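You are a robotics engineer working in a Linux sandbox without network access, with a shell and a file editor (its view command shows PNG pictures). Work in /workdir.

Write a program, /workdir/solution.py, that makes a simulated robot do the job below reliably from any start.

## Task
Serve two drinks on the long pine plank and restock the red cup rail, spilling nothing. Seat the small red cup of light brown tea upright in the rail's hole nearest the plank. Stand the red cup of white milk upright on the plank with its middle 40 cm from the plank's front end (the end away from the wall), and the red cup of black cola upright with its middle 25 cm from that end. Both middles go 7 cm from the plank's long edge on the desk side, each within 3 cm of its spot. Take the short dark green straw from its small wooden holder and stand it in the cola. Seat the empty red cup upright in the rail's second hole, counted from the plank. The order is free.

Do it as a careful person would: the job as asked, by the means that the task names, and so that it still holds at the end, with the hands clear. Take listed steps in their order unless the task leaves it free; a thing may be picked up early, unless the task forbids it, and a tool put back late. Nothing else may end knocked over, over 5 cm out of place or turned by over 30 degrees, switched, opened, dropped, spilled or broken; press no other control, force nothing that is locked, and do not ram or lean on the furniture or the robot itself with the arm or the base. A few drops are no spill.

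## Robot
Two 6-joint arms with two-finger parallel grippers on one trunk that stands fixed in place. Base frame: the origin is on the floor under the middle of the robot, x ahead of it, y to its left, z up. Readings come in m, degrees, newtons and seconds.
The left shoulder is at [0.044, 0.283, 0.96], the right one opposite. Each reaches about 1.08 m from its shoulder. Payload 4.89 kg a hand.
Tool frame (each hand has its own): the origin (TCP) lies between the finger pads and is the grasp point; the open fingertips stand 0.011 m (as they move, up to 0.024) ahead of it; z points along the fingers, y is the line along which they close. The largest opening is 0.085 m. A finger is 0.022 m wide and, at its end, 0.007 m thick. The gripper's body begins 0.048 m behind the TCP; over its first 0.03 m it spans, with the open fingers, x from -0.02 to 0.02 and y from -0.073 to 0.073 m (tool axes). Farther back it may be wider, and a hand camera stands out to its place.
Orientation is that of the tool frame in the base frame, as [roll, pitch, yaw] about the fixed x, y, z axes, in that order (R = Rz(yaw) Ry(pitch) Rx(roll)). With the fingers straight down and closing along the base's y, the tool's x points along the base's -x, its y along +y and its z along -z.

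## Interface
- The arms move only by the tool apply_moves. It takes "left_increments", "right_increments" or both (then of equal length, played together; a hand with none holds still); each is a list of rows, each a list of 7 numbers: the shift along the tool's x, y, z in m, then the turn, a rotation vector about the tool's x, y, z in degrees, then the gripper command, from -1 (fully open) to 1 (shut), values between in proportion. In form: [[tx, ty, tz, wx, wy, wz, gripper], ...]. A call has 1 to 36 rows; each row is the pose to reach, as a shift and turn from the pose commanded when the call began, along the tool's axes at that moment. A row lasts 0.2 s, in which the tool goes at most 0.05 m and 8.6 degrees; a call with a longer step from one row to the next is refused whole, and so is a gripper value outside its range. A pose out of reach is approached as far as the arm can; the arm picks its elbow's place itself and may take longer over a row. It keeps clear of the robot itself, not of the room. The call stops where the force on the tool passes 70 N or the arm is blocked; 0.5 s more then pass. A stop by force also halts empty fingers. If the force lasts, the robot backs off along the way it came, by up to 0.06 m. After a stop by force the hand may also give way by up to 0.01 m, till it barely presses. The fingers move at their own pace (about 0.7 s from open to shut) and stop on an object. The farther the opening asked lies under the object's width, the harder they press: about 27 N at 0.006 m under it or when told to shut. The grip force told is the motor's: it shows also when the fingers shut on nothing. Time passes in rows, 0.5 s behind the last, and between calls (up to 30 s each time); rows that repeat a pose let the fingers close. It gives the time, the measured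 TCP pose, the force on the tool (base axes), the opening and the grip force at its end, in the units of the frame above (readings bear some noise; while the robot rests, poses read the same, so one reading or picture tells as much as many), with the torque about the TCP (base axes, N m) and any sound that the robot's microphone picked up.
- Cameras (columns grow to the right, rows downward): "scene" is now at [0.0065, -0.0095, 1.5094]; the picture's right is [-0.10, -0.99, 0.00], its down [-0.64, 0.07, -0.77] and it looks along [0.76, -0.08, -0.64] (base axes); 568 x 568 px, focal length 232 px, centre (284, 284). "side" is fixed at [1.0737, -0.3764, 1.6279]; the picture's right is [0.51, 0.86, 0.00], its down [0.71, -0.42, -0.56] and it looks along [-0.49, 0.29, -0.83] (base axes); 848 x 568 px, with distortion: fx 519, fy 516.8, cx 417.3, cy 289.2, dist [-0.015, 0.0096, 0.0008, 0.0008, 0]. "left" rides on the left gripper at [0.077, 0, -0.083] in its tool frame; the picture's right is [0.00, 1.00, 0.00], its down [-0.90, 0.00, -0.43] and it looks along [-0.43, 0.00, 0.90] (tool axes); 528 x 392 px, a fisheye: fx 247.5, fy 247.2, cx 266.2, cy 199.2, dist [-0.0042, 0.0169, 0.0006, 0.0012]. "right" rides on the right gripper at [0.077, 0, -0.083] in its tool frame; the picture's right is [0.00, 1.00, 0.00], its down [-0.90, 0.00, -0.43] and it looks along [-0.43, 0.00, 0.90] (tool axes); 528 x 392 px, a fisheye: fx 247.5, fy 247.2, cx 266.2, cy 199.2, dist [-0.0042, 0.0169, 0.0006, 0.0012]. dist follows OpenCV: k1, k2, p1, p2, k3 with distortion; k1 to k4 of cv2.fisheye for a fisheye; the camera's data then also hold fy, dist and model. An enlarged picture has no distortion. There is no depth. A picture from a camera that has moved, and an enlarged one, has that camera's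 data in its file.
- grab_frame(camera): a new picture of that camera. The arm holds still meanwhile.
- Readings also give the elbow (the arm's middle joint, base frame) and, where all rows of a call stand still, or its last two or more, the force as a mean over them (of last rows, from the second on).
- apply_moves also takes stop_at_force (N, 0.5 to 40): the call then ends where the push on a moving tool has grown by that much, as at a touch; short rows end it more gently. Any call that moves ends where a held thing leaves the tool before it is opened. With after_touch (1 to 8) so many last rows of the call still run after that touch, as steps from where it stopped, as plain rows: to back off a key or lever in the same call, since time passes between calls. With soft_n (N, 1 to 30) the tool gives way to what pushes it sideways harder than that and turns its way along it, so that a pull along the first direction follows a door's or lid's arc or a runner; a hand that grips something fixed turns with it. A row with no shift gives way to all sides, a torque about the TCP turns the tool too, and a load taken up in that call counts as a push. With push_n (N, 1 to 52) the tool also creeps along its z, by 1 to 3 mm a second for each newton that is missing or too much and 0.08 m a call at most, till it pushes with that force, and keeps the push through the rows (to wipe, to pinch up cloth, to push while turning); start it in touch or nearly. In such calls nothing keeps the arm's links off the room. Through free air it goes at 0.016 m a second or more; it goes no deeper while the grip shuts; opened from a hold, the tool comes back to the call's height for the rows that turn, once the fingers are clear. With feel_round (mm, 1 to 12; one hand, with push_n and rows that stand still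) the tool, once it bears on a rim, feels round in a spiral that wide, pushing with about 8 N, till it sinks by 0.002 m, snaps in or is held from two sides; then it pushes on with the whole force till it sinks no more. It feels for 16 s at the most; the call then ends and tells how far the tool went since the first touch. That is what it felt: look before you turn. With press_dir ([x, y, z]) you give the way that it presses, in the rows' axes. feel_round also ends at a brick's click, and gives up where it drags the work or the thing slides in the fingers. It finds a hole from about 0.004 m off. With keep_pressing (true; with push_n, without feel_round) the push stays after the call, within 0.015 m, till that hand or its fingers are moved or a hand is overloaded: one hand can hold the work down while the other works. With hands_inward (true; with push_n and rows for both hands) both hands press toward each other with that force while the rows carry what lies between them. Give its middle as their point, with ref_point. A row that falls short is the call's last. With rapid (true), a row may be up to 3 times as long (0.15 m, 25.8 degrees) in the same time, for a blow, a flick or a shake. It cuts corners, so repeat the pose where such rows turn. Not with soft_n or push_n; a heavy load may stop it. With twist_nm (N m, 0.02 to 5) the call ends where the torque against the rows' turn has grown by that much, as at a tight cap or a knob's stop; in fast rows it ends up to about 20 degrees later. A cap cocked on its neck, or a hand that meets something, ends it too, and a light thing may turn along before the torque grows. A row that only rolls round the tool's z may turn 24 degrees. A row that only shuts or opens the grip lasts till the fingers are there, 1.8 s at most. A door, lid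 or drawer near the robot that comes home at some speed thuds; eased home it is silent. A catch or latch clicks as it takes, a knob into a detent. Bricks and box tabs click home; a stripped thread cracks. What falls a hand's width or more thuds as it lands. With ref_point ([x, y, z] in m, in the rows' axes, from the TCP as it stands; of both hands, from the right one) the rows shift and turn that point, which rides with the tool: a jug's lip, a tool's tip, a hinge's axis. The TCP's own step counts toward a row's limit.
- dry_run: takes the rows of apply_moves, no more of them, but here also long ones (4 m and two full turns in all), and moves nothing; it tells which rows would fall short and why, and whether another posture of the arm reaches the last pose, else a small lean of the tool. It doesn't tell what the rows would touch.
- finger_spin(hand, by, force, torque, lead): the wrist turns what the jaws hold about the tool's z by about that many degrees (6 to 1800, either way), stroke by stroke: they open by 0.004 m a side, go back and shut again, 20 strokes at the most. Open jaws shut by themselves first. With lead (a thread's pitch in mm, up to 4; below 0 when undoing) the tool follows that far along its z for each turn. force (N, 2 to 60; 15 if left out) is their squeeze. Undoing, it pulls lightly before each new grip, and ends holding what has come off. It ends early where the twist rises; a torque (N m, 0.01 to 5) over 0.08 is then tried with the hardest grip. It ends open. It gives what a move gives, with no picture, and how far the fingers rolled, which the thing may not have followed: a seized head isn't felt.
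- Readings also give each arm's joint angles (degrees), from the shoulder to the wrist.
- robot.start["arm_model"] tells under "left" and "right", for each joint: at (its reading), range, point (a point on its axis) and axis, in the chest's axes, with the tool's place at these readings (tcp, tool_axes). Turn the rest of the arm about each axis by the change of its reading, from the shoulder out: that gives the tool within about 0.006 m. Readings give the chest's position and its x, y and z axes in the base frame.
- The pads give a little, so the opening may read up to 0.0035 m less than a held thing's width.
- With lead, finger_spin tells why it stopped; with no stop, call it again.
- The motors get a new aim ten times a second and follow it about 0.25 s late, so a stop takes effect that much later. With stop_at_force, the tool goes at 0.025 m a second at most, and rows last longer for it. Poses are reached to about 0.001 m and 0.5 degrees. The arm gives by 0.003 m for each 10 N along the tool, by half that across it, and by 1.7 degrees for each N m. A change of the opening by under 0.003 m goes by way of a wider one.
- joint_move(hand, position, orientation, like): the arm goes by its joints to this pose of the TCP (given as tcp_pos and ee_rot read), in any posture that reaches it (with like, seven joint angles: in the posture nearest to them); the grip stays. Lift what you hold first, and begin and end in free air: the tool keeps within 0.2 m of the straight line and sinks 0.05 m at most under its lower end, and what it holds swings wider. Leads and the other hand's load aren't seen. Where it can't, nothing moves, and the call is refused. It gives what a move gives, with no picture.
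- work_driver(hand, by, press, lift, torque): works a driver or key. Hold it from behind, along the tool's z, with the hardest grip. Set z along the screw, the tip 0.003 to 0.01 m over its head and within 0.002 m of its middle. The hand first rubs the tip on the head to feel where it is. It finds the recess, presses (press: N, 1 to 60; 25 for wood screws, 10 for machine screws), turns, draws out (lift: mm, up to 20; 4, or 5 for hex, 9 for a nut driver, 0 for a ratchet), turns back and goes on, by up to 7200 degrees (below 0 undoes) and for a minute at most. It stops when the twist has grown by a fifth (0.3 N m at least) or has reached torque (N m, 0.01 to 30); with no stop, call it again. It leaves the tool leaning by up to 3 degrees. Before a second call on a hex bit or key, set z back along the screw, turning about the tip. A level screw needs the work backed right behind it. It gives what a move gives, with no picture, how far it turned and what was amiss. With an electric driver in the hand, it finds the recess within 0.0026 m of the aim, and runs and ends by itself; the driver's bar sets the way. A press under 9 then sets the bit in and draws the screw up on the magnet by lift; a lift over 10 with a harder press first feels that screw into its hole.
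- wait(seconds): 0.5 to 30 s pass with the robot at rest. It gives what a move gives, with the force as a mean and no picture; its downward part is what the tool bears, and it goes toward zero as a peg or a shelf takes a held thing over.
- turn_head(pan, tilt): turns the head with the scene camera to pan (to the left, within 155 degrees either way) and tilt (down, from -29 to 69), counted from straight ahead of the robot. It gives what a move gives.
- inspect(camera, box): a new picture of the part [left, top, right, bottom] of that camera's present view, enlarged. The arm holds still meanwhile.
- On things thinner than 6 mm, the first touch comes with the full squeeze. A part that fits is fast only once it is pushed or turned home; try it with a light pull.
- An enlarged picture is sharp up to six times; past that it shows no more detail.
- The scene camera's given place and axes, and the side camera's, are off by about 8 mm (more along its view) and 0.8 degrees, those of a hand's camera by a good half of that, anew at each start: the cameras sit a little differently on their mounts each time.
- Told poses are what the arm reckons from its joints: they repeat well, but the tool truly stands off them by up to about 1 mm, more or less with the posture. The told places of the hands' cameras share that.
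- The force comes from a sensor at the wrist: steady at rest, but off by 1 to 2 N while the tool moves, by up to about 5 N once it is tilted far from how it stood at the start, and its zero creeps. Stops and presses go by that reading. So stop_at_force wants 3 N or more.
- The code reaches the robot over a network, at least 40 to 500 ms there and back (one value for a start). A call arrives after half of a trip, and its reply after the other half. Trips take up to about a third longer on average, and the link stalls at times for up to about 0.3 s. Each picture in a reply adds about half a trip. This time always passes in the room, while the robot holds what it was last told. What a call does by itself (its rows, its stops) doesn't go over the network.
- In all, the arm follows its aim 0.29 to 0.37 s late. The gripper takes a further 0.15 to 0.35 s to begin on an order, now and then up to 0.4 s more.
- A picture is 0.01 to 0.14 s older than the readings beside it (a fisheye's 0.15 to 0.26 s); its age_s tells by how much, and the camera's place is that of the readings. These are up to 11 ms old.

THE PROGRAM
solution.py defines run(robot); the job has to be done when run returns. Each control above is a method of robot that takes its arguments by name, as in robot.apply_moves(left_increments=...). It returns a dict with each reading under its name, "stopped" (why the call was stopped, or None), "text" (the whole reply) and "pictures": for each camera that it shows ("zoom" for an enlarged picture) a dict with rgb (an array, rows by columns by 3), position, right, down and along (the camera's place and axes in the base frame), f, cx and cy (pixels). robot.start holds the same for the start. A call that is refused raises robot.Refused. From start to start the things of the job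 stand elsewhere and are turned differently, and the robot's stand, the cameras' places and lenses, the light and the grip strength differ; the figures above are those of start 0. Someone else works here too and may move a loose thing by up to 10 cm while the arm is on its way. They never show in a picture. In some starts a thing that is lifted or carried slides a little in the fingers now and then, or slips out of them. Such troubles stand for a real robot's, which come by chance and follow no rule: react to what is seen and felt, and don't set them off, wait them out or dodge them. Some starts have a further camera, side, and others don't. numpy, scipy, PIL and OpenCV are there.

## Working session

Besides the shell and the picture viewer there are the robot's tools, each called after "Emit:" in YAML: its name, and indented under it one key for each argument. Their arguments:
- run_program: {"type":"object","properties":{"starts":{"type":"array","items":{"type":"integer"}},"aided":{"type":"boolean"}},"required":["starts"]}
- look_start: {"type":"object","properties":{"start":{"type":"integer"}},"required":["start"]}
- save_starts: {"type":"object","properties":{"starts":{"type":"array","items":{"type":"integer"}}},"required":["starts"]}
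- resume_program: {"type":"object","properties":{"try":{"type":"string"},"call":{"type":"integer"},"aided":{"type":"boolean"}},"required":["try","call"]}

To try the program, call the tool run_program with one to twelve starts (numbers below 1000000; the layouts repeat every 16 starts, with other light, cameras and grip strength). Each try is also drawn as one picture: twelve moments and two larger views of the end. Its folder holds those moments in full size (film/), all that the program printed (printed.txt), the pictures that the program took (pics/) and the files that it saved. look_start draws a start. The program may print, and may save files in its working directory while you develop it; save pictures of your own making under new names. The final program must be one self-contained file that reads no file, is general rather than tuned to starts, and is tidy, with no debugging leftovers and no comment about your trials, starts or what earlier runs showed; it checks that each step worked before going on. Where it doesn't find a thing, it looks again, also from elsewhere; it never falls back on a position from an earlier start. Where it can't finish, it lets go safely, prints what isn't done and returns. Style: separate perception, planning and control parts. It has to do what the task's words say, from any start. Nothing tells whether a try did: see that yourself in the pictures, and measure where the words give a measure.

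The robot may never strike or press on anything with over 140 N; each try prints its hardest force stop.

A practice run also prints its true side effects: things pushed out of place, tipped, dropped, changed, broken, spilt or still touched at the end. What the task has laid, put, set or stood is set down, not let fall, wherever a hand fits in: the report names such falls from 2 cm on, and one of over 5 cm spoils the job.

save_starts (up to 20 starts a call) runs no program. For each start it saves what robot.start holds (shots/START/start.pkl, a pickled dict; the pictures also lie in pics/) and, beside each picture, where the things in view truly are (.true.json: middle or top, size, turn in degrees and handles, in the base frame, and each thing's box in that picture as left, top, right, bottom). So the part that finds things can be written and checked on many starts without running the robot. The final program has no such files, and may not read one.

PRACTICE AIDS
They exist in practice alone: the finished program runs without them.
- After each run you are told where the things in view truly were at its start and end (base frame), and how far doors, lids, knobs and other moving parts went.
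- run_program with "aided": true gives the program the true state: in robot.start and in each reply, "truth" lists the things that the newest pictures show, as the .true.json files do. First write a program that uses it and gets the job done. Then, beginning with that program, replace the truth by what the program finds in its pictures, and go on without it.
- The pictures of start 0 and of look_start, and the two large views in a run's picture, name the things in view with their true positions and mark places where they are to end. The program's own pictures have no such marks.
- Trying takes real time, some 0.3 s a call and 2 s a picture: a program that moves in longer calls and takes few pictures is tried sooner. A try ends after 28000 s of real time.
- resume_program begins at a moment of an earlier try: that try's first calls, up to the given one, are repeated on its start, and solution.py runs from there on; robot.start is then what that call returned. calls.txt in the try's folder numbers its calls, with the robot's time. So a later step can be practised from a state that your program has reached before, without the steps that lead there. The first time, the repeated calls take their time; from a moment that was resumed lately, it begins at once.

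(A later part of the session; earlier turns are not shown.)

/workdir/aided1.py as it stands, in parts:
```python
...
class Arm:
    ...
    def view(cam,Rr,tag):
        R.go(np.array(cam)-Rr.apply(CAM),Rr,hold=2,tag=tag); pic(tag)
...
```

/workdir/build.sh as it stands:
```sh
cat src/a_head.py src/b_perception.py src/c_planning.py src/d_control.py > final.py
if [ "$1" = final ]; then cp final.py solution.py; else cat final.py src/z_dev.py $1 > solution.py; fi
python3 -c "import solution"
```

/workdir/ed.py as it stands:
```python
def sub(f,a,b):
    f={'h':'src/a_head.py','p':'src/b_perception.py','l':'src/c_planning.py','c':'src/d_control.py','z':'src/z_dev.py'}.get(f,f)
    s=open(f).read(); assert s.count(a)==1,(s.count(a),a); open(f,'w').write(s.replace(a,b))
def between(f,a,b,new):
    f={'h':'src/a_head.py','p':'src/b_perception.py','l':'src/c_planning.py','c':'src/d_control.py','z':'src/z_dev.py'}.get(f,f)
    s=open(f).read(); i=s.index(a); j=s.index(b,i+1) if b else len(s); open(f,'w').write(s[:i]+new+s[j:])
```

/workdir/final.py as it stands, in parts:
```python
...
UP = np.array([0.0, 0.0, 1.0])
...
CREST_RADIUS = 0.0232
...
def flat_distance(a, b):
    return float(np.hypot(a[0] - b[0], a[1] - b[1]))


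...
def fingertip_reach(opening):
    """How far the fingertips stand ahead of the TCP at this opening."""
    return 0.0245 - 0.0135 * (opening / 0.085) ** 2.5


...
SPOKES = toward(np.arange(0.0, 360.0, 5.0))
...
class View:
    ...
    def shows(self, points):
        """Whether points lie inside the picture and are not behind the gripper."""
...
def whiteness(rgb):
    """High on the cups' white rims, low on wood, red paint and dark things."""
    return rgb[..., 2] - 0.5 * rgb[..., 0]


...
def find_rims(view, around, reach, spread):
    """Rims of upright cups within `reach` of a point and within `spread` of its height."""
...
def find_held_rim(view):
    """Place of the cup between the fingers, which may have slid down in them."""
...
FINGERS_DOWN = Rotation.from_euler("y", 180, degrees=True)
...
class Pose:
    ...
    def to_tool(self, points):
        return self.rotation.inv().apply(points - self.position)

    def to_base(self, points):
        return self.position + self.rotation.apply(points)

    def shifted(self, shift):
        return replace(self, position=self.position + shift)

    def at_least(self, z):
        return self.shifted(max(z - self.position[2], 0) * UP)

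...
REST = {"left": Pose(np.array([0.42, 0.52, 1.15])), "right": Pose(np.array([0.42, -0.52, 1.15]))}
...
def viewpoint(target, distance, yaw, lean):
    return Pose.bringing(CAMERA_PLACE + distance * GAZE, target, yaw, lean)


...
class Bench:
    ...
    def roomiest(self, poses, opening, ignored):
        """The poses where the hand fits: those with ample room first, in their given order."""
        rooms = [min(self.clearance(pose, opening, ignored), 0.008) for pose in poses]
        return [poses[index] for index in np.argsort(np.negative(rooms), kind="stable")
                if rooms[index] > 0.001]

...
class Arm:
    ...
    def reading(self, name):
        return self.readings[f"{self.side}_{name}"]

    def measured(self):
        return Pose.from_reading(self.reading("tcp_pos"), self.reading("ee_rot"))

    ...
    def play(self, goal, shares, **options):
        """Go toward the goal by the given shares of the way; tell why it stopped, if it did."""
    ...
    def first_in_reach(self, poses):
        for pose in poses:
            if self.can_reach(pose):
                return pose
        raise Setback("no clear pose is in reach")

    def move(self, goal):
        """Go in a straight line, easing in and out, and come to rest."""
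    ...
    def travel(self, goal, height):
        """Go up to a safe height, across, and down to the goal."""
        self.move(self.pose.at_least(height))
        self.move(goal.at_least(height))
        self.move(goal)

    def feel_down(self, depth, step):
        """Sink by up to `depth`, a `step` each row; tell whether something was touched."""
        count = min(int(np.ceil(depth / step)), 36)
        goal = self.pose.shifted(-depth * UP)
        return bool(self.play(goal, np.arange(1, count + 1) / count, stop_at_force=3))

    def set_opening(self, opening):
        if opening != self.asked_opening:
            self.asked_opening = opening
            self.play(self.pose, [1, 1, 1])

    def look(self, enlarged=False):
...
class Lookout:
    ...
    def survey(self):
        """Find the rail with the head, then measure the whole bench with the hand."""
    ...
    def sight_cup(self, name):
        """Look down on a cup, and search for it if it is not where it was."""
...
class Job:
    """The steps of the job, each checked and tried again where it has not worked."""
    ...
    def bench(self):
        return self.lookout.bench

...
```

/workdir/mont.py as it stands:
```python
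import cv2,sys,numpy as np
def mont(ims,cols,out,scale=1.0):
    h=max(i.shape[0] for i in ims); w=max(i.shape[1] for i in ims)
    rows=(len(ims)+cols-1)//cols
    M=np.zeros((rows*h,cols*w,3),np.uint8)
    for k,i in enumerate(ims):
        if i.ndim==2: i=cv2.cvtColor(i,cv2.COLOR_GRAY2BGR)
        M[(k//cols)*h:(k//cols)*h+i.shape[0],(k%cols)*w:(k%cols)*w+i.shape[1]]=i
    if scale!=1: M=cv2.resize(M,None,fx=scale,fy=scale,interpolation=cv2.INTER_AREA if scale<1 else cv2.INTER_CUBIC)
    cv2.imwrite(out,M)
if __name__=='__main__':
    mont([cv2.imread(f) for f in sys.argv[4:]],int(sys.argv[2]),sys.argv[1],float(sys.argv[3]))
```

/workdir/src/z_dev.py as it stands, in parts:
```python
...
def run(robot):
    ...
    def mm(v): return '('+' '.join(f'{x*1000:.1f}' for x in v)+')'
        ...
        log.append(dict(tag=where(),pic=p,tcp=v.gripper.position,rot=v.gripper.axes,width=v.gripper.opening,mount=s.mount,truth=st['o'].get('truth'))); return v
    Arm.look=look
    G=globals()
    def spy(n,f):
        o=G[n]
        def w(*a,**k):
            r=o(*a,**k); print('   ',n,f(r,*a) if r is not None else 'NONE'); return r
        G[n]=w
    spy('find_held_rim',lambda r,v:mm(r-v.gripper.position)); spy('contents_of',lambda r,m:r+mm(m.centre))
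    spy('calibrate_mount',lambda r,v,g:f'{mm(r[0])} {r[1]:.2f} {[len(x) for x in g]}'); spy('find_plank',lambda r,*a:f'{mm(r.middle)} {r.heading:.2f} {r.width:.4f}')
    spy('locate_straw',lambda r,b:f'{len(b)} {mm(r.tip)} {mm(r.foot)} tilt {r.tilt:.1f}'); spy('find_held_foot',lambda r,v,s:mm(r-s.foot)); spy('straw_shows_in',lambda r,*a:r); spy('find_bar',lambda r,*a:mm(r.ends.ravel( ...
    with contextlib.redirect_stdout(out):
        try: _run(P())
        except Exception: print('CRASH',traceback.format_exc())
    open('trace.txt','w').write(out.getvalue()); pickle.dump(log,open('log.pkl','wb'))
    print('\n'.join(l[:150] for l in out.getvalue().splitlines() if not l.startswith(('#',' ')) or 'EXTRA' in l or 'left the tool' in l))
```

```bash
cd /workdir && cat src/d_control.py
```

```text
# --------------------------------------------------------------------------------------------
# Control: moving, gripping and checking
# --------------------------------------------------------------------------------------------

WIDEST = 0.085
CUP_OPENING = 0.072
CUP_GRIP = 0.043    # a few newtons on the rim; the thin cups crack under more
STRAW_OPENING = 0.024
ROW_TIME = 0.2
ACCELERATION = 0.3  # low enough for the drinks to stay calm
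ATTEMPTS = 5


class Setback(Exception):
    """A step did not work out; the scene has to be looked at anew."""


class Arm:
    """Smooth moves, touches and pictures with one arm."""

    def __init__(self, robot, side):
        self.robot, self.side = robot, side
        self.readings = robot.start
        self.pose = self.measured()
        self.asked_opening = WIDEST
        self.camera_place = self.pose.to_tool(robot.start["pictures"][side]["position"])
        self.mount = np.zeros(6)

    def reading(self, name):
        return self.readings[f"{self.side}_{name}"]

    def measured(self):
        return Pose.from_reading(self.reading("tcp_pos"), self.reading("ee_rot"))

    def is_holding(self):
        return (self.reading("finger_force") > 2
                and self.reading("gripper_width") > max(self.asked_opening, 0.002))

    def rows(self, goal, shares):
        rows = []
        for share in shares:
            pose = self.pose.blend(goal, share)
            turn = (self.pose.rotation.inv() * pose.rotation).as_rotvec(degrees=True)
            row = [*self.pose.to_tool(pose.position), *turn, 1 - 2 * self.asked_opening / WIDEST]
            rows.append([float(value) for value in row])
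        return {f"{self.side}_increments": rows}

    def play(self, goal, shares, **options):
        """Go toward the goal by the given shares of the way; tell why it stopped, if it did."""
        try:
            self.readings = self.robot.apply_moves(**self.rows(goal, shares), **options)
        except self.robot.Refused as refusal:
            raise Setback(f"a move was refused: {refusal}") from refusal
        reached, stopped = self.measured(), self.readings["stopped"]
        if stopped and "on the row's line" in stopped:
            way = goal.position - self.pose.position
            goal = self.pose.blend(goal, (reached.position - self.pose.position) @ way
                                   / max(way @ way, 1e-6))
        elif stopped or np.linalg.norm(reached.position - goal.position) > 0.0012:
            halfway = (self.pose.yaw + goal.yaw) / 2
            goal = replace(reached, yaw=halfway + (reached.yaw - halfway + 180) % 360 - 180)
        self.pose = goal
        return stopped

    def can_reach(self, goal):
        reply = self.robot.dry_run(**self.rows(goal, np.linspace(0.2, 1, 5)))
        return "every row is in reach" in reply["text"]

    def first_in_reach(self, poses):
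        for pose in poses:
            if self.can_reach(pose):
                return pose
        raise Setback("no clear pose is in reach")

    def move(self, goal):
        """Go in a straight line, easing in and out, and come to rest."""
        step = 0.02 if self.is_holding() else 0.03
        for _ in range(3):
            distance = np.linalg.norm(goal.position - self.pose.position)
            turn = np.linalg.norm(goal.angles - self.pose.angles)
            if distance < 0.0003 and turn < 0.3:
                return
            easing = np.sqrt(6 * distance / ACCELERATION) / ROW_TIME
            count = int(np.ceil(max(distance / step, turn / 5.3, easing)))
            if count > 34:
                self.move(self.pose.blend(goal, 0.5))
                continue
            times = np.minimum(np.arange(1, count + 3) / count, 1)
            stopped = self.play(goal, times ** 2 * (3 - 2 * times))
            if stopped and not ("left the tool" in stopped and self.is_holding()):
                raise Setback(f"a move was stopped: {stopped}")
        if np.linalg.norm(goal.position - self.pose.position) > 0.004:
            raise Setback("the hand did not get where it was sent")

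    def travel(self, goal, height):
        """Go up to a safe height, across, and down to the goal."""
        self.move(self.pose.at_least(height))
        self.move(goal.at_least(height))
        self.move(goal)

    def feel_down(self, depth, step):
        """Sink by up to `depth`, a `step` each row; tell whether something was touched."""
        count = min(int(np.ceil(depth / step)), 36)
        goal = self.pose.shifted(-depth * UP)
        return bool(self.play(goal, np.arange(1, count + 1) / count, stop_at_force=3))

    def set_opening(self, opening):
        if opening != self.asked_opening:
            self.asked_opening = opening
            self.play(self.pose, [1, 1, 1])

    def look(self, enlarged=False):
        if enlarged:
            lens = self.robot.start["pictures"][self.side]
            corners = np.array([[-0.4, -0.65], [0.4, 0.15]]) * lens["f"] + [lens["cx"], lens["cy"]]
            reply = self.robot.inspect(camera=self.side, box=corners.astype(int).ravel().tolist())
        else:
            reply = self.robot.grab_frame(camera=self.side)
        pose = self.measured()
        picture = reply["pictures"]["zoom" if enlarged else self.side]
        gripper = Gripper(pose.position, pose.rotation.as_matrix(), self.reading("gripper_width"))
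        view = View(dict(picture, position=pose.to_base(self.camera_place)), gripper)
        view.remount(self.mount)
        return view


class Lookout:
    """Takes the cameras to where they see, and keeps the knowledge of the bench up to date."""

    def __init__(self, robot, arm):
        self.robot, self.arm = robot, arm
        self.bench = None

    def look_from(self, poses, enlarged=False):
        if self.bench is None:
            self.arm.move(self.arm.first_in_reach(poses))
        else:
            clear = (pose for pose in poses if self.bench.clearance(pose, WIDEST) > 0.02)
            self.arm.travel(self.arm.first_in_reach(clear), self.bench.travel_height)
        if self.arm.asked_opening < CUP_OPENING:
            self.arm.set_opening(CUP_OPENING)
        return self.arm.look(enlarged)

    def views_from(self, stations, enlarged=False):
        """One view from each station that the arm can get to."""
        for poses in stations:
            try:
                yield self.look_from(poses, enlarged)
            except Setback:
                continue

    def head_views(self):
        yield View(self.robot.grab_frame(camera="scene")["pictures"]["scene"])
        self.arm.move(REST[self.arm.side])
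        for pan in (0, 35, -35):
            self.robot.turn_head(pan=pan, tilt=50)
            yield View(self.robot.grab_frame(camera="scene")["pictures"]["scene"])

    def survey(self):
        """Find the rail with the head, then measure the whole bench with the hand."""
        ahead = np.array([0.7, 0.0, USUAL_DESK_HEIGHT + RAIL_HEIGHT])
        rails = filter(None, (find_rail(view, ahead, 0.7) for view in self.head_views()))
        for attempt, rail in enumerate(rails):
            try:
                self.measure_bench(rail, list(self.views_from(survey_viewpoints(rail, attempt))))
                return
            except Setback as setback:
                print(f"Looking again: {setback}.")
        raise Setback("the rail and the plank were not found")

    def measure_bench(self, rail, views):
        around = rail.point(-0.05, -0.12) + 0.04 * UP
        rims = group_rings([rim for view in views for rim in find_rims(view, around, 0.4, 0.06)])
        holes = group_rings([hole for view in views
                             for hole in find_holes(view, rail.middle, 0.26)])
        rims = [group for group in rims if len(group) > 1]
        holes = [group for group in holes if len(group) > 2]
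        if not holes or len(rims) + len(holes) < 4:
            raise Setback("too few cups and holes were seen")
        self.arm.mount, misfit = calibrate_mount(views, rims + holes)
        holes, cups = list(map(locate, holes)), list(map(locate, rims))
        rail = find_rail(views[0], at_height(rail.middle, np.median(holes, axis=0)[2]), 0.35)
        plank = rail and find_plank(views, guess_plank(rail))
        holes = plank and holes_in_order(rail, holes, cups)
        if misfit > 1 or not holes or len(holes) < len(HOLE_NUMBER):
            raise Setback("the views of the rail and the plank do not agree")
        self.bench = Bench(rail, plank, holes, {})
        for cup in cups:
            self.identify(cup)

    def identify(self, place, turn=0):
        """Look into the cup near a place and note it; give its contents and rim, if one is there."""
        stations = [overhead_viewpoints(place, self.bench.rail.heading + turn)]
        for view in self.views_from(stations, enlarged=True):
            for rim in find_rims(view, place, 0.03, 0.03):
                name = contents_of(rim)
                self.bench.cups[name] = rim.centre
                return name, rim
        return None, None

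    def sight_cup(self, name):
        """Look down on a cup, and search for it if it is not where it was."""
        last = self.bench.cups.pop(name, None)
        if last is not None:
            for turn in (0, -60):
                found, rim = self.identify(last, turn)
                if found == name:
                    return rim
                if found is None:
                    break
        spots = self.bench.search_spots(self.bench.rail.middle if last is None else last)
        for spot in spots if last is None else [last, *spots]:
            station = viewpoints(spot, 0.3, self.bench.rail.heading - 45, -GAZE_LEAN)
            for view in self.views_from([station]):
                around = at_height(spot, self.bench.rail.middle[2] + 0.04)
                for seen in find_rims(view, around, 0.22, 0.05):
                    known = self.bench.cups.values()
                    if all(flat_distance(seen.centre, cup) > 0.02 for cup in known):
                        found, rim = self.identify(seen.centre)
                        if found == name:
                            return rim
        raise Setback(f"the {name} cup is not standing anywhere in view")

    def sight_spot(self, name):
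        """Check that a cup's spot is free, and measure it anew if it is a hole."""
        spot = self.bench.spot(name)
        for turn in (0, -45, -90):
            view = self.look_from(overhead_viewpoints(spot + HOLE_DEPTH * UP,
                                                      self.bench.rail.heading + turn))
            if find_rims(view, spot + CREST_HEIGHT * UP, 2 * RIM_RADIUS + 0.01, 0.015):
                raise Setback("another cup stands on the spot")
            if name not in HOLE_NUMBER:
                return
            for hole in find_holes(view, spot + HOLE_DEPTH * UP, 0.01):
                top = view.slide(hole.centre, self.bench.rail.middle[2])
                self.bench.holes[HOLE_NUMBER[name]] = top
                return
        raise Setback("the hole does not look free")

    def measure_straw(self, near):
        outward = heading_of(near - ARM_ROOT)
        stations = [viewpoints(near, 0.2, outward + turn, 20) for turn in (45, -45, 0)]
        bars = [find_bar(view, near, 0.09) for view in self.views_from(stations, enlarged=True)]
        bars = list(filter(None, bars))
        return locate_straw(bars) if len(bars) > 1 else None

    def sight_straw(self, near):
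        """Search for the straw outward from a place, and measure how it stands or lies."""
        spots = [near, *self.bench.search_spots(near)]
        for turn, spot in product((0, -50), spots):
            station = viewpoints(spot, 0.33, heading_of(spot - ARM_ROOT) + turn, 20)
            for view in self.views_from([station], enlarged=True):
                bar = find_bar(view, spot, 0.2)
                straw = bar and self.measure_straw(bar.ends.mean(axis=0))
                if straw:
                    self.bench.straw = straw
                    return straw
        raise Setback("the straw is nowhere in view")

    def straw_is_in_cola(self):
        cup = self.bench.cups["cola"]
        outward = heading_of(cup - ARM_ROOT)
        stations = [viewpoints(cup, 0.2, outward + turn, lean)
                    for turn, lean in ((0, 8), (70, 8), (0, -25))]
        return any(straw_shows_in(view, cup) for view in self.views_from(stations, enlarged=True))


class Job:
    """The steps of the job, each checked and tried again where it has not worked."""

    def __init__(self, robot):
        self.arm = Arm(robot, "right")
        self.idle_arm = Arm(robot, "left")
        self.lookout = Lookout(robot, self.arm)
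        self.straw_last_seen = None
        self.undone = ["tea", "milk", "cola", "empty", "straw"]

    @property
    def bench(self):
        return self.lookout.bench

    def work(self):
        self.idle_arm.move(REST["left"])
        self.lookout.survey()
        self.straw_last_seen = self.bench.rail.point(self.bench.rail.length / 2, -0.1)
        self.attempt(self.find_holder, attempts=1)
        steps = list(self.undone)
        for _ in range(3):
            for name in list(self.undone):
                if name == "straw":
                    done = "cola" not in self.undone and self.attempt(self.serve_straw)
                else:
                    done = self.bench.is_spot_free(name) and self.attempt(self.serve_cup, name)
                if done:
                    self.undone.remove(name)
            self.undone = [name for name in steps
                           if name in self.undone or not self.attempt(self.check, name, attempts=1)]
            if not self.undone:
                return

    def attempt(self, step, *arguments, attempts=ATTEMPTS):
        for _ in range(attempts):
            try:
                step(*arguments)
                return True
            except Setback as setback:
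                print(f"Setback: {setback}.")
                self.let_go()
        return False

    def check(self, name):
        if name == "straw":
            if "cola" not in self.bench.cups or not self.lookout.straw_is_in_cola():
                raise Setback("the straw does not stand in the cola")
        else:
            self.lookout.sight_cup(name)
            if not self.bench.is_served(name):
                raise Setback(f"the {name} cup is not on its spot")

    def let_go(self):
        """Put down whatever is still held, open the fingers a little and rise clear."""
        if self.arm.is_holding():
            while self.arm.pose.position[2] > self.bench.desk_height + 0.03:
                if self.arm.feel_down(0.04, 0.002):
                    break
        if self.arm.asked_opening < CUP_OPENING:
            self.arm.set_opening(min(self.arm.asked_opening + STRAW_OPENING, CUP_OPENING))
        self.arm.move(self.arm.pose.at_least(self.bench.travel_height))

    def withdraw(self):
        if self.bench is not None:
            self.let_go()
            self.arm.move(self.arm.pose.at_least(self.bench.travel_height + 0.1))

    def serve_cup(self, name):
        if not self.bench.is_served(name):
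            self.lookout.sight_spot(name)
            origin = self.take_cup(name)
            try:
                self.put_cup(name, self.bench.spot(name))
            except Setback:
                if self.arm.is_holding():
                    self.put_cup(name, origin)
                raise
        self.check(name)

    def take_cup(self, name):
        """Grip a cup across its rim; give the place where its bottom stood."""
        from_above = self.lookout.sight_cup(name)
        poses = cup_poses(self.bench, name, from_above.centre, CUP_OPENING, (0, 15, 28))
        grip = self.arm.first_in_reach(poses)
        self.arm.set_opening(CUP_OPENING)
        self.arm.travel(grip.shifted(0.04 * UP), self.bench.travel_height)
        from_near = find_rims(self.arm.look(), from_above.centre, 0.005, 0.01)
        if not from_near:
            raise Setback(f"the {name} cup is no longer under the hand")
        cup = self.bench.cups[name] = locate([from_above, from_near[0]])
        self.arm.move(replace(grip, position=cup))
        if find_held_rim(self.arm.look()) is None:
            raise Setback(f"the {name} cup is not between the fingers")
        for narrower in (0, 0.0031, 0.0062):
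            self.arm.set_opening(CUP_GRIP - narrower)
            if self.arm.is_holding():
                return cup - CREST_HEIGHT * UP
        raise Setback(f"the fingers found no hold on the {name} cup")

    def held_cup_bottom(self, name):
        """The held cup's bottom, as an offset from the TCP."""
        view = self.arm.look()
        cup = find_held_rim(view)
        if cup is None or not self.arm.is_holding():
            raise Setback(f"the {name} cup is no longer seen in the hand")
        self.bench.cups[name] = cup
        return (cup[2] - CREST_HEIGHT - view.gripper.position[2]) * UP

    def put_cup(self, name, spot):
        """Carry the held cup to a spot, lower it till it stands and let go."""
        arm, bench = self.arm, self.bench
        height = bench.highest_between(arm.pose.position, spot, name) + CREST_HEIGHT + 0.035
        arm.move(arm.pose.at_least(height))
        bottom = self.held_cup_bottom(name)
        release = arm.first_in_reach(
            cup_poses(bench, name, spot - bottom, CUP_OPENING, [arm.pose.lean]))
        arm.travel(release.shifted(0.04 * UP), height)
        bottom = self.held_cup_bottom(name)
        arm.move(replace(release, position=spot - bottom + (HOLE_DEPTH + 0.01) * UP))
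        for _ in range(3):
            gap = arm.pose.position[2] + bottom[2] - spot[2]
            touched = arm.feel_down(max(gap, 0) + 0.005, 0.0012)
            bottom = self.held_cup_bottom(name)
            gap = arm.pose.position[2] + bottom[2] - spot[2]
            if gap < (0.004 if touched else 0.001):
                break
        else:
            raise Setback(f"the {name} cup does not go down onto its spot")
        arm.set_opening(CUP_OPENING)
        bench.cups[name] = spot + CREST_HEIGHT * UP

    def find_holder(self):
        straw = self.lookout.sight_straw(self.straw_last_seen)
        self.straw_last_seen = self.bench.holder = straw.foot + 0.022 * straw.way

    def serve_straw(self):
        arm, bench = self.arm, self.bench
        self.lookout.sight_cup("cola")
        bench.cups["cola"] = at_height(bench.cups["cola"], bench.plank.middle[2] + CREST_HEIGHT)
        straw = self.lookout.sight_straw(self.straw_last_seen)
        grip = arm.first_in_reach(straw_grips(bench, STRAW_OPENING))
        arm.set_opening(STRAW_OPENING)
        arm.travel(grip, bench.travel_height)
        arm.set_opening(0.0)
        if not arm.is_holding():
            raise Setback("the fingers missed the straw")
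        bench.straw = None
        tip, foot = grip.to_tool(np.array([straw.tip, straw.foot]))
        height = bench.cups["cola"][2] + grip.position[2] - straw.foot[2] + 0.03
        arm.move(grip.at_least(height))
        foot = self.held_straw_foot(tip, foot)
        release = arm.first_in_reach(straw_releases(bench, grip, foot, STRAW_OPENING))
        arm.travel(release, height)
        arm.set_opening(STRAW_OPENING - 0.006)
        arm.move(arm.pose.at_least(bench.travel_height))
        self.check("straw")

    def held_straw_foot(self, tip, foot):
        expected = Straw(*self.arm.pose.to_base(np.array([tip, foot])))
        seen = find_held_foot(self.arm.look(), expected)
        if seen is None or not self.arm.is_holding():
            raise Setback("the straw is no longer seen in the hand")
        return self.arm.pose.to_tool(seen)


def run(robot):
    job = Job(robot)
    for stage in (job.work, job.withdraw):
        try:
            stage()
        except Setback as setback:
            print(f"Stopped: {setback}.")
    print(f"Not done: {', '.join(job.undone)}." if job.undone else "All done.")
```

```bash
cd /workdir && cat exp2.py && cat quiet.py && cat ed.py && cat lg.py && ls runs | tail -30 && ls runs/014*/ && cat runs/014_start*/printed.txt | head -60
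```

```text
def run(robot):
    st={'last':robot.start}
    L,R=Arm(robot,'left',st),Arm(robot,'right',st)
    def cups():
        T=st['last']['truth']; T=T['things'] if isinstance(T,dict) else T
        return [t for t in T if t['name']=='cup']
    rng=np.random.default_rng(int(robot.start['right_tcp_pos'][0]*1e4))
    k0={46:0,-90:1,-37:2}[int(cups()[2]['yaw'])]
    L.go([0.42,0.52,1.15],down())
    for k in range(3):
        top=lambda: np.array(cups()[k]['centre'])+[0,0,0.0235]
        for _ in range(3):
            c=top(); R.go([*c[:2],0.93],down(90),width=0.07); R.go(c+[0,0,0.035])
            if np.linalg.norm(top()-c)<0.003: break
        s=f"{k}:"; dead=False
        for mode,N in (PLAN*3)[(k+k0)%3:][:3]:
            seen=[]; s+=f' [{mode}'
            wo,wc=(0.014,0.0) if mode=='pinch' else (0.07,0.043)
            Y=down(90,0,9 if mode=='pinch' else 0)
            off=np.array([0.0215,0,0])-Y.apply([0,0,0.0145]) if mode=='pinch' else np.array([0,0,-0.0015])
            R.go(R.p+[0,0,0.03]); R.go(top()+off+[0,0,0.03],Y,width=wo,hold=3); c=top(); R.go(c+off,Y)
            for n in range(N):
                o1={}
                if mode=='pinch': o1=R.go(c+off+[rng.normal(0,0.0008),0,0],Y,hold=0,ease=False)
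                if mode=='off': o1=R.go(c+off+[0.0015*(-1)**n,0,0],Y,hold=0,ease=False)
                if mode=='yaw': o1=R.go(c+off,down(90+rng.uniform(-13,13)),hold=0,ease=False)
                up=R.R.inv().apply([0,0,1])
                o=st['last']=robot.apply_moves(right_increments=[[*map(float,up*z),0,0,0,g(wc)] for z in (0,0,0)])
                w,f=o['right_gripper_width']*1000,o['right_finger_force']; tilt=f"{cups()[k]['tilt']} a{(cups()[k]['yaw']-o['right_ee_rot'][2]-90)%(360/14)-180/14:.1f}"
                o2=st['last']=robot.apply_moves(right_increments=[[0,0,0,0,0,0,g(wo)]])
                odd=len(seen)>0 and f<0.45*np.median([b for a,b in seen[-5:]])
                seen.append((w,f))
                ev=' CRACK' if any('heard' in x for x in (o,o1,o2)) else ' DENT' if odd else ''
                if n in(0,N-1) or ev: s+=f" #{n} {w:.1f}/{f:.0f} t{tilt}"+ev
                if ev: dead=True; break
            s+=']'
            if dead: break
        print(s,cups()[k]['size'])
        R.go([*R.p[:2],0.93])
import numpy as np, cv2, pickle
from scipy.spatial.transform import Rotation as Rot

def down(yaw=0.0, pitch=0.0, roll=0.0):
    """fingers down; yaw about base z; pitch>0 leans fingers forward"""
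    return Rot.from_euler('ZYX', [yaw, -pitch, roll], degrees=True) * Rot.from_euler('xyz', [180, 0, 180], degrees=True)
CAM=np.array([0.077,0,-0.083])
def g(w): return float(np.clip(1-2*w/0.085,-1,1))
class Arm:
    def __init__(s, robot, side, st):
        s.r, s.side, s.st, s.grip = robot, side, st, -1.0
        s.p,s.R=s.pos,s.rot
    @property
    def pos(s): return np.array(s.st['last'][s.side + '_tcp_pos'])
    @property
    def rot(s): return Rot.from_euler('xyz', s.st['last'][s.side + '_ee_rot'], degrees=True)
    @property
    def width(s): return s.st['last'][s.side+'_gripper_width']
    def go(s, p=None, R=None, width=None, v=0.045, w=8, hold=1, ease=True, tag='', **kw):
        p0, R0 = s.p, s.R
        p = p0 if p is None else np.array(p, float); R = R0 if R is None else R
        if width is not None: s.grip = g(width)
        d = R0.inv().apply(p - p0); rv = (R0.inv() * R).as_rotvec(degrees=True)
        k=1.5 if ease else 1
        n = int(max(1, np.ceil(k*np.linalg.norm(d) / v), np.ceil(k*np.linalg.norm(rv) / w), np.ceil(np.sqrt(6*np.linalg.norm(d)/0.3)/0.2)))
        u=np.arange(1,n+1)/n
        if ease: u=u*u*(3-2*u)
        rows = [[*(d * t), *(rv * t), s.grip] for t in u]
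        rows += [rows[-1]] * hold
        o = s.r.apply_moves(**{s.side + '_increments': [[float(x) for x in r] for r in rows]}, **kw)
        s.st['last'] = o
        s.p,s.R=p,R

        if o['stopped'] or np.linalg.norm(s.pos-p)>0.004: s.p=s.pos; s.R=s.rot
        return o
def sub(f,a,b):
    f={'h':'src/a_head.py','p':'src/b_perception.py','l':'src/c_planning.py','c':'src/d_control.py','z':'src/z_dev.py'}.get(f,f)
    s=open(f).read(); assert s.count(a)==1,(s.count(a),a); open(f,'w').write(s.replace(a,b))
def between(f,a,b,new):
    f={'h':'src/a_head.py','p':'src/b_perception.py','l':'src/c_planning.py','c':'src/d_control.py','z':'src/z_dev.py'}.get(f,f)
    s=open(f).read(); i=s.index(a); j=s.index(b,i+1) if b else len(s); open(f,'w').write(s[:i]+new+s[j:])
import pickle,sys,cv2,numpy as np
from final import *
from mont import mont
def load(d):
    L=pickle.load(open(d+'/log.pkl','rb'))
    return L
def V(e):
    v=View(dict(e['pic'],rgb=cv2.imdecode(e['pic']['rgb'],1)),Gripper(e['tcp'],e['rot'],e['width'])); v.remount(e['mount']); return v
def mm(v): return '('+' '.join(f'{x*1000:.1f}' for x in v)+')'
def bgr(e,label=''):
    im=np.ascontiguousarray(cv2.imdecode(e['pic']['rgb'],1)[...,::-1]); cv2.putText(im,label,(5,18),0,0.6,(0,255,0),2); return im
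if __name__=='__main__':
    ims=[]
    for a in sys.argv[3:]:
        d,ks=a.split(':'); L=load('runs/'+d)
        ims+=[bgr(L[int(k)],k+' '+L[int(k)]['tag'].split('>')[-1]) for k in ks.split(',')]
    mont(ims,int(sys.argv[1]),'v/a.png',float(sys.argv[2]))
008_start0
008_start12
008_start3
009_start0
009_start1
009_start15
010_start0
010_start1
010_start12
010_start3
011_start0
011_start9
012_start100
012_start101
012_start102
012_start103
012_start104
012_start105
012_start106
012_start107
012_start108
012_start109
012_start110
012_start111
013_start1
013_start108
013_start111
014_start1
014_start108
014_start111
runs/014_start1/:
calls.txt
film
film.png
pics
printed.txt
solution.py

runs/014_start108/:
calls.txt
film
film.png
pics
printed.txt
solution.py

runs/014_start111/:
calls.txt
film
film.png
pics
printed.txt
solution.py
0: [off #0 44.8/8 t0 a-1.8 #3 43.5/0 t0 a0.2 CRACK] [0.049, 0.048, 0.047]
1: [yaw #0 44.5/5 t0 a9.2 #15 43.5/2 t0 a-11.9 CRACK] [0.049, 0.048, 0.047]
2: [pinch #0 8.3/35 t1 a-1.7 #39 8.3/35 t0 a-0.5] [off #0 44.8/8 t0 a0.5 #1 44.8/0 t0 a-0.6 CRACK] [0.049, 0.048, 0.047]
0: [yaw #0 42.8/0 t0 a-0.4 CRACK] [0.049, 0.048, 0.047]
1: [pinch #0 8.7/44 t0 a-1.6 #39 8.4/44 t0 a-0.6] [off #0 44.5/3 t0 a0.4 #10 43.1/0 t0 a0.4 CRACK] [0.049, 0.048, 0.047]
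2: [off #0 45.6/0 t0 a6.2 CRACK] [0.049, 0.048, 0.047]
0: [pinch #0 8.8/41 t1 a-1.7 #39 8.4/41 t1 a-0.7] [off #0 45.1/8 t2 a0.3 #3 45.5/1 t0 a0.3 CRACK] [0.049, 0.048, 0.047]
1: [off #0 44.4/8 t0 a-0.2 #2 43.6/0 t0 a-0.2 CRACK] [0.049, 0.048, 0.047]
2: [yaw #0 44.4/0 t0 a11.3 CRACK] [0.049, 0.048, 0.047]
```

View /workdir/start0/pics/000_side.png

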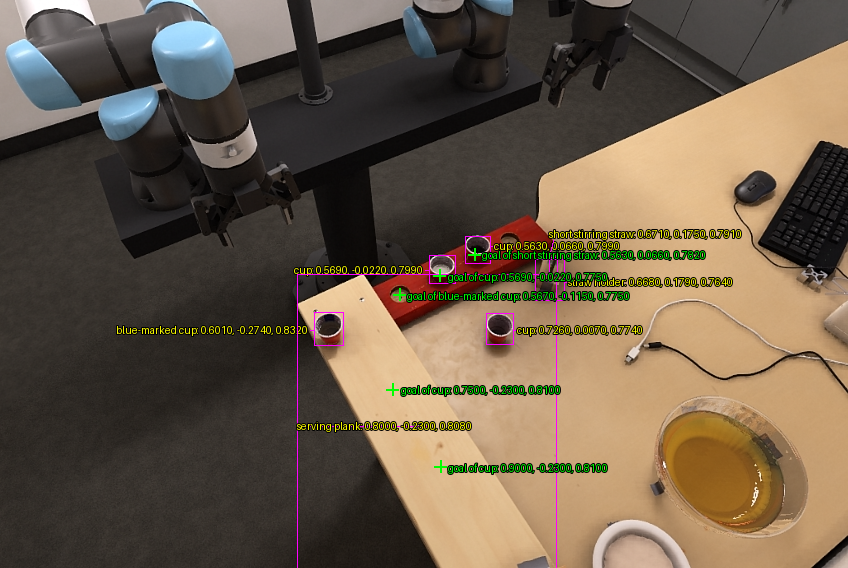

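```bash
cd /workdir && cp -r src src_v1 && cat > e1.py <<'EOF'
from ed import *
# ---------------- planning
between('l','@dataclass(frozen=True)\nclass Pose:','    def to_tool','''@dataclass(frozen=True)
class Pose:
    """The TCP's place, with the fingers down, then turned, leant from the camera and rolled."""
    position: np.ndarray
    yaw: float = 0.0
    lean: float = 0.0
    roll: float = 0.0

    @classmethod
    def from_reading(cls, position, angles):
        turn = Rotation.from_euler("xyz", angles, degrees=True) * FINGERS_DOWN.inv()
        yaw, roll, pitch = turn.as_euler("ZXY", degrees=True)
        return cls(np.array(position, float), yaw, -pitch, roll)

    @classmethod
    def bringing(cls, tool_point, target, *angles):
        """The pose that brings a point of the tool frame to the target."""
        return cls(target - cls(target, *angles).rotation.apply(tool_point), *angles)

    @property
    def angles(self):
        return np.array([self.yaw, self.lean, self.roll])

    @property
    def rotation(self):
        turn = Rotation.from_euler("ZXY", [self.yaw, self.roll, -self.lean], degrees=True)
        return turn * FINGERS_DOWN

''')
between('l','def wrist_yaw','def viewpoint(','')
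between('l','def cup_poses','def straw_grips','''@dataclass(frozen=True)
class Hold:
    """A way to hold a cup: the fingers' openings and roll, and the cup's place between them."""
    opening: float
    closing: float
    roll: float
    rim_in_tool: np.ndarray


# The thin cups crack when squeezed across, so they are pinched by their wall, above the drink.
# The tea leaves no room for a finger, but its cup is sturdy.
BY_THE_WALL = Hold(0.024, 0.0, -9.0, np.array([0.0, -0.0193, 0.0035]))
ACROSS_THE_RIM = Hold(0.075, 0.043, 0.0, np.zeros(3))


def hold_for(name):
    return ACROSS_THE_RIM if name == "tea" else BY_THE_WALL


def cup_poses(bench, name, rim_in_tool, place, leans):
    """Ways to hold a cup's rim at a place; fingers that close across the rail come first."""
    hold = hold_for(name)
    poses = [Pose.bringing(rim_in_tool, place, bench.rail.heading + turn, lean, hold.roll)
             for lean in leans for turn in sorted(range(-165, 61, 15), key=abs)]
    return bench.roomiest(poses, hold.opening, name)


''')
EOF
python3 e1.py && sh build.sh final && python3 - <<'EOF'
from final import *
p=Pose.bringing(BY_THE_WALL.rim_in_tool,np.zeros(3),90,0,-9)
print(p.position, p.to_base(np.array([[0,0,0.0245],[0,0,0.0065]])))
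EOF
```

```text
[-1.96099056e-02  3.04149067e-18  4.37724017e-04] [[-1.57772612e-02  5.42153128e-18 -2.37606403e-02]
 [-1.85930816e-02  3.67293002e-18 -5.98225020e-03]]
```

```bash
cd /workdir && cat > e2.py <<'EOF'
from ed import *
between('l','@dataclass(frozen=True)\nclass Hold:','def hold_for','''@dataclass(frozen=True)
class Hold:
    """A way to hold a cup: the fingers' openings, and the TCP's place beside and above the cup."""
    opening: float
    closing: float
    beside: float = 0.0
    above: float = 0.0
    roll: float = 0.0

    @property
    def rim_in_tool(self):
        return Pose(np.array([0.0, self.beside, self.above]), roll=self.roll).to_tool(np.zeros(3))


# The thin cups crack when squeezed across, so they are pinched by their wall, above the drink.
# The tea leaves no room for a finger, but its cup is sturdy.
BY_THE_WALL = Hold(opening=0.024, closing=0.0, beside=0.0206, above=0.007, roll=-9.0)
ACROSS_THE_RIM = Hold(opening=0.075, closing=0.042)


''')
between('p','def find_held_rim','def find_holes','''def find_held_rim(view, expected, reach, heights):
    """Place of a held cup: within `reach` of the expected place, and off it by one of `heights`."""
    sideways = np.arange(-reach, reach + 0.0001, 0.00075)
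    shifts = np.array(list(product(sideways, sideways, heights)))
    places = expected + shifts

    def brightness(radius):
        colours = view.colours(places[:, None] + SPOKES * radius)
        return np.log(np.maximum(whiteness(colours), 0) + 15)

    inner, crest, outer = (brightness(CREST_RADIUS + offset) for offset in (-0.0022, 0, 0.0022))
    ridge = np.clip(crest - inner, -0.3, 0.3) + np.clip(crest - outer, -0.6, 0.6)
    scores = np.mean(ridge * view.shows(places[:, None] + SPOKES * CREST_RADIUS), axis=1)
    best = np.argmax(scores - 0.0225 * np.sum((shifts[:, :2] / reach) ** 2, axis=1))
    return places[best] if scores[best] > 0.2 else None


''')
between('p','            pad = (depth <','        return hidden','''            thickness = np.interp(depth - fingertip_reach(self.opening),
                                  [-0.062, -0.06, -0.036, -0.018, 0.002], 
                                  [1.0, 0.04, 0.028, 0.013, 0.011], right=-1.0)
            hidden |= (share < 1) & (((across > -0.001) & (across < thickness)) | (depth < -0.04))
''')
EOF
python3 e2.py && sh build.sh final && cat > exp3.py <<'EOF'

def _run(robot):
    job=Job(robot); arm=job.arm
    job.idle_arm.move(REST['left']); job.lookout.survey(); bench=job.bench
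    def truth(c):
        T=arm.readings['truth']; T=T['things'] if isinstance(T,dict) else T
        t=min([t for t in T if 'cup' in t['name']],key=lambda t:flat_distance(t['centre'],c))
        return np.array(t['centre'])+0.022*UP,t['tilt']
    for name in ('milk','cola','empty'):
        hold=hold_for(name)
        rim=job.lookout.sight_cup(name)
        grip=arm.first_in_reach(cup_poses(bench,name,hold.rim_in_tool,rim.centre,(0,10,20)))
        arm.set_opening(hold.opening)
        arm.travel(grip.shifted(0.035*UP),bench.travel_height)
        near=find_rims(arm.look(),rim.centre,0.005,0.01)
        print(name,'near',[(np.round((r.centre-rim.centre)*1000,1),r.support) for r in near], np.round((truth(rim.centre)[0]-rim.centre)*1000,1))
        if flat_distance(truth(rim.centre)[0],rim.centre)>0.006: continue
        print('touch',arm.feel_down(0.035,0.004))
        arm.set_opening(hold.closing)
        for dz in (0,0.06,0.12,0.03):
            arm.move(grip.shifted(dz*UP))
            v=arm.look(); e=arm.measured().to_base(hold.rim_in_tool); arm.play(arm.pose,[1])
            r=find_held_rim(v,e,0.0045,[0]); t,tilt=truth(e)
            print(name,dz,arm.reading('gripper_width'),arm.reading('finger_force'),'seen',None if r is None else np.round((r-e)*1000,1),'true',np.round((t-e)*1000,1),tilt)
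        print('touch',arm.feel_down(0.035,0.0012),np.round((arm.measured().position-grip.position)*1000,1),arm.reading('contact_force'))
        arm.set_opening(hold.opening)
        arm.move(arm.pose.at_least(bench.travel_height))
EOF
python3 - <<'EOF'
from ed import *
sub('z',"spy('find_held_rim',lambda r,v:mm(r-v.gripper.position))","spy('find_held_rim',lambda r,v,e,*a:mm(r-e))")
EOF
sh build.sh exp3.py
```

```text
(no output)
```

Emit:
run_program:
  starts: [1,103]
  aided: true

```text
start 1: the program ran to its end; ended at 59 s after 48 calls; force stops 0; side effects: none; picture: runs/015_start1/film.png
truly, at the start (base frame, m): blue-marked cup middle [0.649, -0.148, 0.832], turned 139.0 degrees; fourth cup rail hole top [0.567, -0.065, 0.775], turned -90.0 degrees; cup middle [0.569, 0.028, 0.799], turned 10.0 degrees; serving plank top [0.8, -0.18, 0.808], turned -90.0 degrees; cup middle [0.563, 0.116, 0.799], turned -40.0 degrees; short stirring straw middle [0.671, 0.225, 0.791], turned -50.0 degrees; cup middle [0.754, 0.077, 0.774], turned -37.0 degrees; third cup rail hole top [0.569, 0.028, 0.775], turned -90.0 degrees; straw holder middle [0.668, 0.229, 0.764], turned -50.0 degrees; barrel connector middle [0.892, 0.298, 0.755], turned -115.0 degrees; usb connector middle [0.888, 0.253, 0.755], turned -74.0 degrees
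truly, at the end (base frame, m): blue-marked cup middle [0.649, -0.148, 0.832], turned 139.0 degrees; fourth cup rail hole top [0.567, -0.065, 0.775], turned -90.0 degrees; cup middle [0.569, 0.028, 0.799], turned 10.0 degrees; serving plank top [0.8, -0.18, 0.808], turned -90.0 degrees; cup middle [0.563, 0.116, 0.799], turned -40.0 degrees; short stirring straw middle [0.671, 0.225, 0.791], turned -50.0 degrees; cup middle [0.754, 0.077, 0.774], turned -37.0 degrees; third cup rail hole top [0.569, 0.028, 0.775], turned -90.0 degrees; straw holder middle [0.668, 0.229, 0.764], turned -50.0 degrees; usb connector middle [0.888, 0.253, 0.755], turned -74.0 degrees
truly, parts that move: tripod head knob turns from 0 (shut) to 270 (open) degrees: 0 at the start, 0 to 0 on the way, 0 at the end; tripod head plate turns from 0 (shut) to 180 (open) degrees: 0 at the start, 0 to 0 on the way, 0 at the end
CRASH Traceback (most recent call last):
KeyError: 'centre'

start 103: the program ran to its end; ended at 63 s after 45 calls; force stops 0; side effects: none; picture: runs/015_start103/film.png
truly, at the start (base frame, m): blue-marked cup middle [0.653, -0.19, 0.832], turned -112.0 degrees; fourth cup rail hole top [0.567, -0.115, 0.775], turned -90.0 degrees; cup middle [0.569, -0.022, 0.799], turned 10.0 degrees; serving plank top [0.8, -0.23, 0.808], turned -90.0 degrees; cup middle [0.563, 0.066, 0.799], turned -40.0 degrees; short stirring straw middle [0.671, 0.175, 0.791], turned -50.0 degrees; cup middle [0.731, 0.019, 0.774], turned -23.0 degrees; third cup rail hole top [0.569, -0.022, 0.775], turned -90.0 degrees; straw holder middle [0.668, 0.179, 0.764], turned -50.0 degrees
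truly, at the end (base frame, m): blue-marked cup middle [0.653, -0.19, 0.832], turned -112.0 degrees; fourth cup rail hole top [0.567, -0.115, 0.775], turned -90.0 degrees; cup middle [0.569, -0.022, 0.799], turned 10.0 degrees; serving plank top [0.8, -0.23, 0.808], turned -90.0 degrees; cup middle [0.563, 0.066, 0.799], turned -40.0 degrees; short stirring straw middle [0.671, 0.175, 0.791], turned -50.0 degrees; cup middle [0.731, 0.019, 0.774], turned -23.0 degrees; third cup rail hole top [0.569, -0.022, 0.775], turned -90.0 degrees; straw holder middle [0.668, 0.179, 0.764], turned -50.0 degrees; usb connector middle [0.888, 0.203, 0.755], turned -74.0 degrees
CRASH Traceback (most recent call last):
KeyError: 'centre'
```

```bash
cd /workdir && sed -i "s/if 'cup' in t\['name'\]/if t['name'].endswith('cup')/" exp3.py && sh build.sh exp3.py
```

```text
(no output)
```

Emit:
run_program:
  starts: [1,103]
  aided: true

```text
start 1: the program ran to its end; ended at 163 s after 116 calls; force stops 0; side effects: none; picture: runs/016_start1/film.png
truly, at the start (base frame, m): blue-marked cup middle [0.649, -0.148, 0.832], turned 139.0 degrees; fourth cup rail hole top [0.567, -0.065, 0.775], turned -90.0 degrees; cup middle [0.569, 0.028, 0.799], turned 10.0 degrees; serving plank top [0.8, -0.18, 0.808], turned -90.0 degrees; cup middle [0.563, 0.116, 0.799], turned -40.0 degrees; short stirring straw middle [0.671, 0.225, 0.791], turned -50.0 degrees; cup middle [0.754, 0.077, 0.774], turned -37.0 degrees; third cup rail hole top [0.569, 0.028, 0.775], turned -90.0 degrees; straw holder middle [0.668, 0.229, 0.764], turned -50.0 degrees; barrel connector middle [0.892, 0.298, 0.755], turned -115.0 degrees; usb connector middle [0.888, 0.253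, 0.755], turned -74.0 degrees
truly, at the end (base frame, m): blue-marked cup middle [0.649, -0.148, 0.832], turned 139.0 degrees; fourth cup rail hole top [0.567, -0.065, 0.775], turned -90.0 degrees; cup middle [0.568, 0.027, 0.799], turned 11.0 degrees; serving plank top [0.8, -0.18, 0.808], turned -90.0 degrees; cup middle [0.563, 0.116, 0.799], turned -39.0 degrees; short stirring straw middle [0.671, 0.225, 0.791], turned -50.0 degrees; cup middle [0.753, 0.077, 0.774], turned -38.0 degrees; third cup rail hole top [0.569, 0.028, 0.775], turned -90.0 degrees; straw holder middle [0.668, 0.229, 0.764], turned -50.0 degrees; usb connector middle [0.888, 0.253, 0.755], turned -74.0 degrees; barrel connector middle [0.892, 0.298, 0.755], turned -115.0 degrees; glass bowl middle [1.115, 0.203, 0.793], turned -90.0 degrees
truly, parts that move: tripod head knob turns from 0 (shut) to 270 (open) degrees: 0 at the start, 0 to 0 on the way, 0 at the end; tripod head plate turns from 0 (shut) to 180 (open) degrees: 0 at the start, 0 to 0 on the way, 0 at the end
milk near [(array([-0.3, -1.4, -2.5]), 0.8472222222222222)] [ 0.7  0.6 -3.8]
touch False
milk 0 0.0083 34.8 seen [-0.8 -1.5  0. ] true [ 1.   0.7 -3.7] 1
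milk 0.06 0.0083 34.9 seen [-0.8 -2.2  0. ] true [ 0.1 -0.  -3.5] 2
milk 0.12 0.0083 34.9 seen [-0.8 -2.3  0. ] true [-0.   0.8 -4.1] 2
milk 0.03 0.0083 35.4 seen [ 0.  -2.3  0. ] true [ 0.9  0.8 -3.8] 2
touch True [ 0.7 -0.1  0.5] [0.2, 0.6, 0.3]
cola near [(array([ 0.1, -0.5, -3.3]), 0.8472222222222222)] [ 0.7  0.  -3.8]
touch False
cola 0 0.0083 34.6 seen [-1.5 -2.3  0. ] true [ 0.6 -0.1 -4.1] 1
cola 0.06 0.0083 35.1 seen [-1.5 -2.3  0. ] true [ 1.   0.1 -4.7] 1
cola 0.12 0.0083 34.8 seen [-1.5 -3.   0. ] true [ 0.7  0.2 -4.4] 1
cola 0.03 0.0083 34.2 seen [-1.5 -2.3  0. ] true [ 0.6  0.1 -4.3] 2
touch True [-0.  -0.1  1. ] [-0.1, -0.1, 1.6]
empty near [(array([-0.1, -0.9, -0.9]), 0.75)] [ 0.1 -0.  -1.4]
touch False
empty 0 0.0083 34.7 seen [ 0.  -0.8  0. ] true [-0.5  0.6 -1.5] 1
empty 0.06 0.0083 35.2 seen [ 0.  -1.5  0. ] true [ 0.   0.2 -1.4] 2
empty 0.12 0.0083 34.7 seen [-0.8 -1.5  0. ] true [ 0.1  0.5 -1.5] 2
empty 0.03 0.0083 34.7 seen [ 0.  -1.5  0. ] true [-0.1  0.6 -2.2] 2
touch True [ 0.3 -0.7  0.2] [0.2, 0.1, 1.1]

start 103: the program ran to its end; ended at 156 s after 105 calls; force stops 0; side effects: none; picture: runs/016_start103/film.png
truly, at the start (base frame, m): blue-marked cup middle [0.653, -0.19, 0.832], turned -112.0 degrees; fourth cup rail hole top [0.567, -0.115, 0.775], turned -90.0 degrees; cup middle [0.569, -0.022, 0.799], turned 10.0 degrees; serving plank top [0.8, -0.23, 0.808], turned -90.0 degrees; cup middle [0.563, 0.066, 0.799], turned -40.0 degrees; short stirring straw middle [0.671, 0.175, 0.791], turned -50.0 degrees; cup middle [0.731, 0.019, 0.774], turned -23.0 degrees; third cup rail hole top [0.569, -0.022, 0.775], turned -90.0 degrees; straw holder middle [0.668, 0.179, 0.764], turned -50.0 degrees
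truly, at the end (base frame, m): blue-marked cup middle [0.653, -0.19, 0.832], turned -112.0 degrees; fourth cup rail hole top [0.567, -0.115, 0.775], turned -90.0 degrees; cup middle [0.569, -0.022, 0.799], turned 13.0 degrees; serving plank top [0.8, -0.23, 0.808], turned -90.0 degrees; cup middle [0.562, 0.067, 0.799], turned -38.0 degrees; short stirring straw middle [0.671, 0.175, 0.791], turned -50.0 degrees; cup middle [0.778, 0.006, 0.774], turned -172.0 degrees; third cup rail hole top [0.569, -0.022, 0.775], turned -90.0 degrees; straw holder middle [0.668, 0.179, 0.764], turned -50.0 degrees; usb connector middle [0.888, 0.203, 0.755], turned -74.0 degrees; barrel connector middle [0.892, 0.248, 0.755], turned -115.0 degrees; glass bowl middle [1.115, 0.153, 0.793], turned -90.0 degrees
milk near [(array([-0.5, -2.1, -2.5]), 0.8472222222222222)] [ 0.8 -0.6 -5.6]
touch False
milk 0 0.0085 32.4 seen [-1.5 -2.3  0. ] true [ 1.6 -0.9 -5.8] 1
milk 0.06 0.0085 32.0 seen [-1.5 -3.   0. ] true [ 0.7 -0.9 -5.7] 1
milk 0.12 0.0085 32.0 seen [-1.5 -2.3  0. ] true [ 0.8 -0.6 -6.4] 1
milk 0.03 0.0085 31.3 seen [-1.5 -2.2  0. ] true [ 1.2 -0.9 -6.2] 1
touch True [0.2 0.4 0.5] [0.1, 0.4, 0.9]
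cola near [(array([-0.1, -1.8, -2.9]), 0.8472222222222222)] [ 0.9 -1.2 -5.6]
touch False
cola 0 0.0085 31.7 seen [-2.2 -2.3  0. ] true [ 0.5 -0.5 -6.1] 1
cola 0.06 0.0085 31.5 seen [-1.5 -3.   0. ] true [ 1.1 -0.3 -6.3] 1
cola 0.12 0.0085 31.8 seen [-1.5 -3.   0. ] true [ 1.2 -0.2 -6.6] 1
cola 0.03 0.0085 31.6 seen [-1.5 -3.   0. ] true [ 1.  -0.2 -6.5] 1
touch True [ 0.3  0.3 -2.2] [-0.1, 0.1, 0.8]
empty near [(array([ 0.2, -0.8, -1.7]), 0.7361111111111112)] [ 0.3 -0.7 -3.5]
touch False
empty 0 0.0089 31.9 seen [-0.8 -0.8  0. ] true [ 0.6 -0.2 -4. ] 2
empty 0.06 0.0089 31.6 seen [-0.8 -1.5  0. ] true [-0.5  0.  -4.5] 3
#105 156s _run>move (709.8 20.0 925.8) w0.0 f25.0 F[-0.2, -0.5, -1.3] STOP stopped in row 8 (right hand): the held thing left the tool; the comma 
CRASH Traceback (most recent call last):
<run_path>.Setback: a move was stopped: stopped in row 8 (right hand): the held thing left the tool; the commanded pose is now the measured one
```

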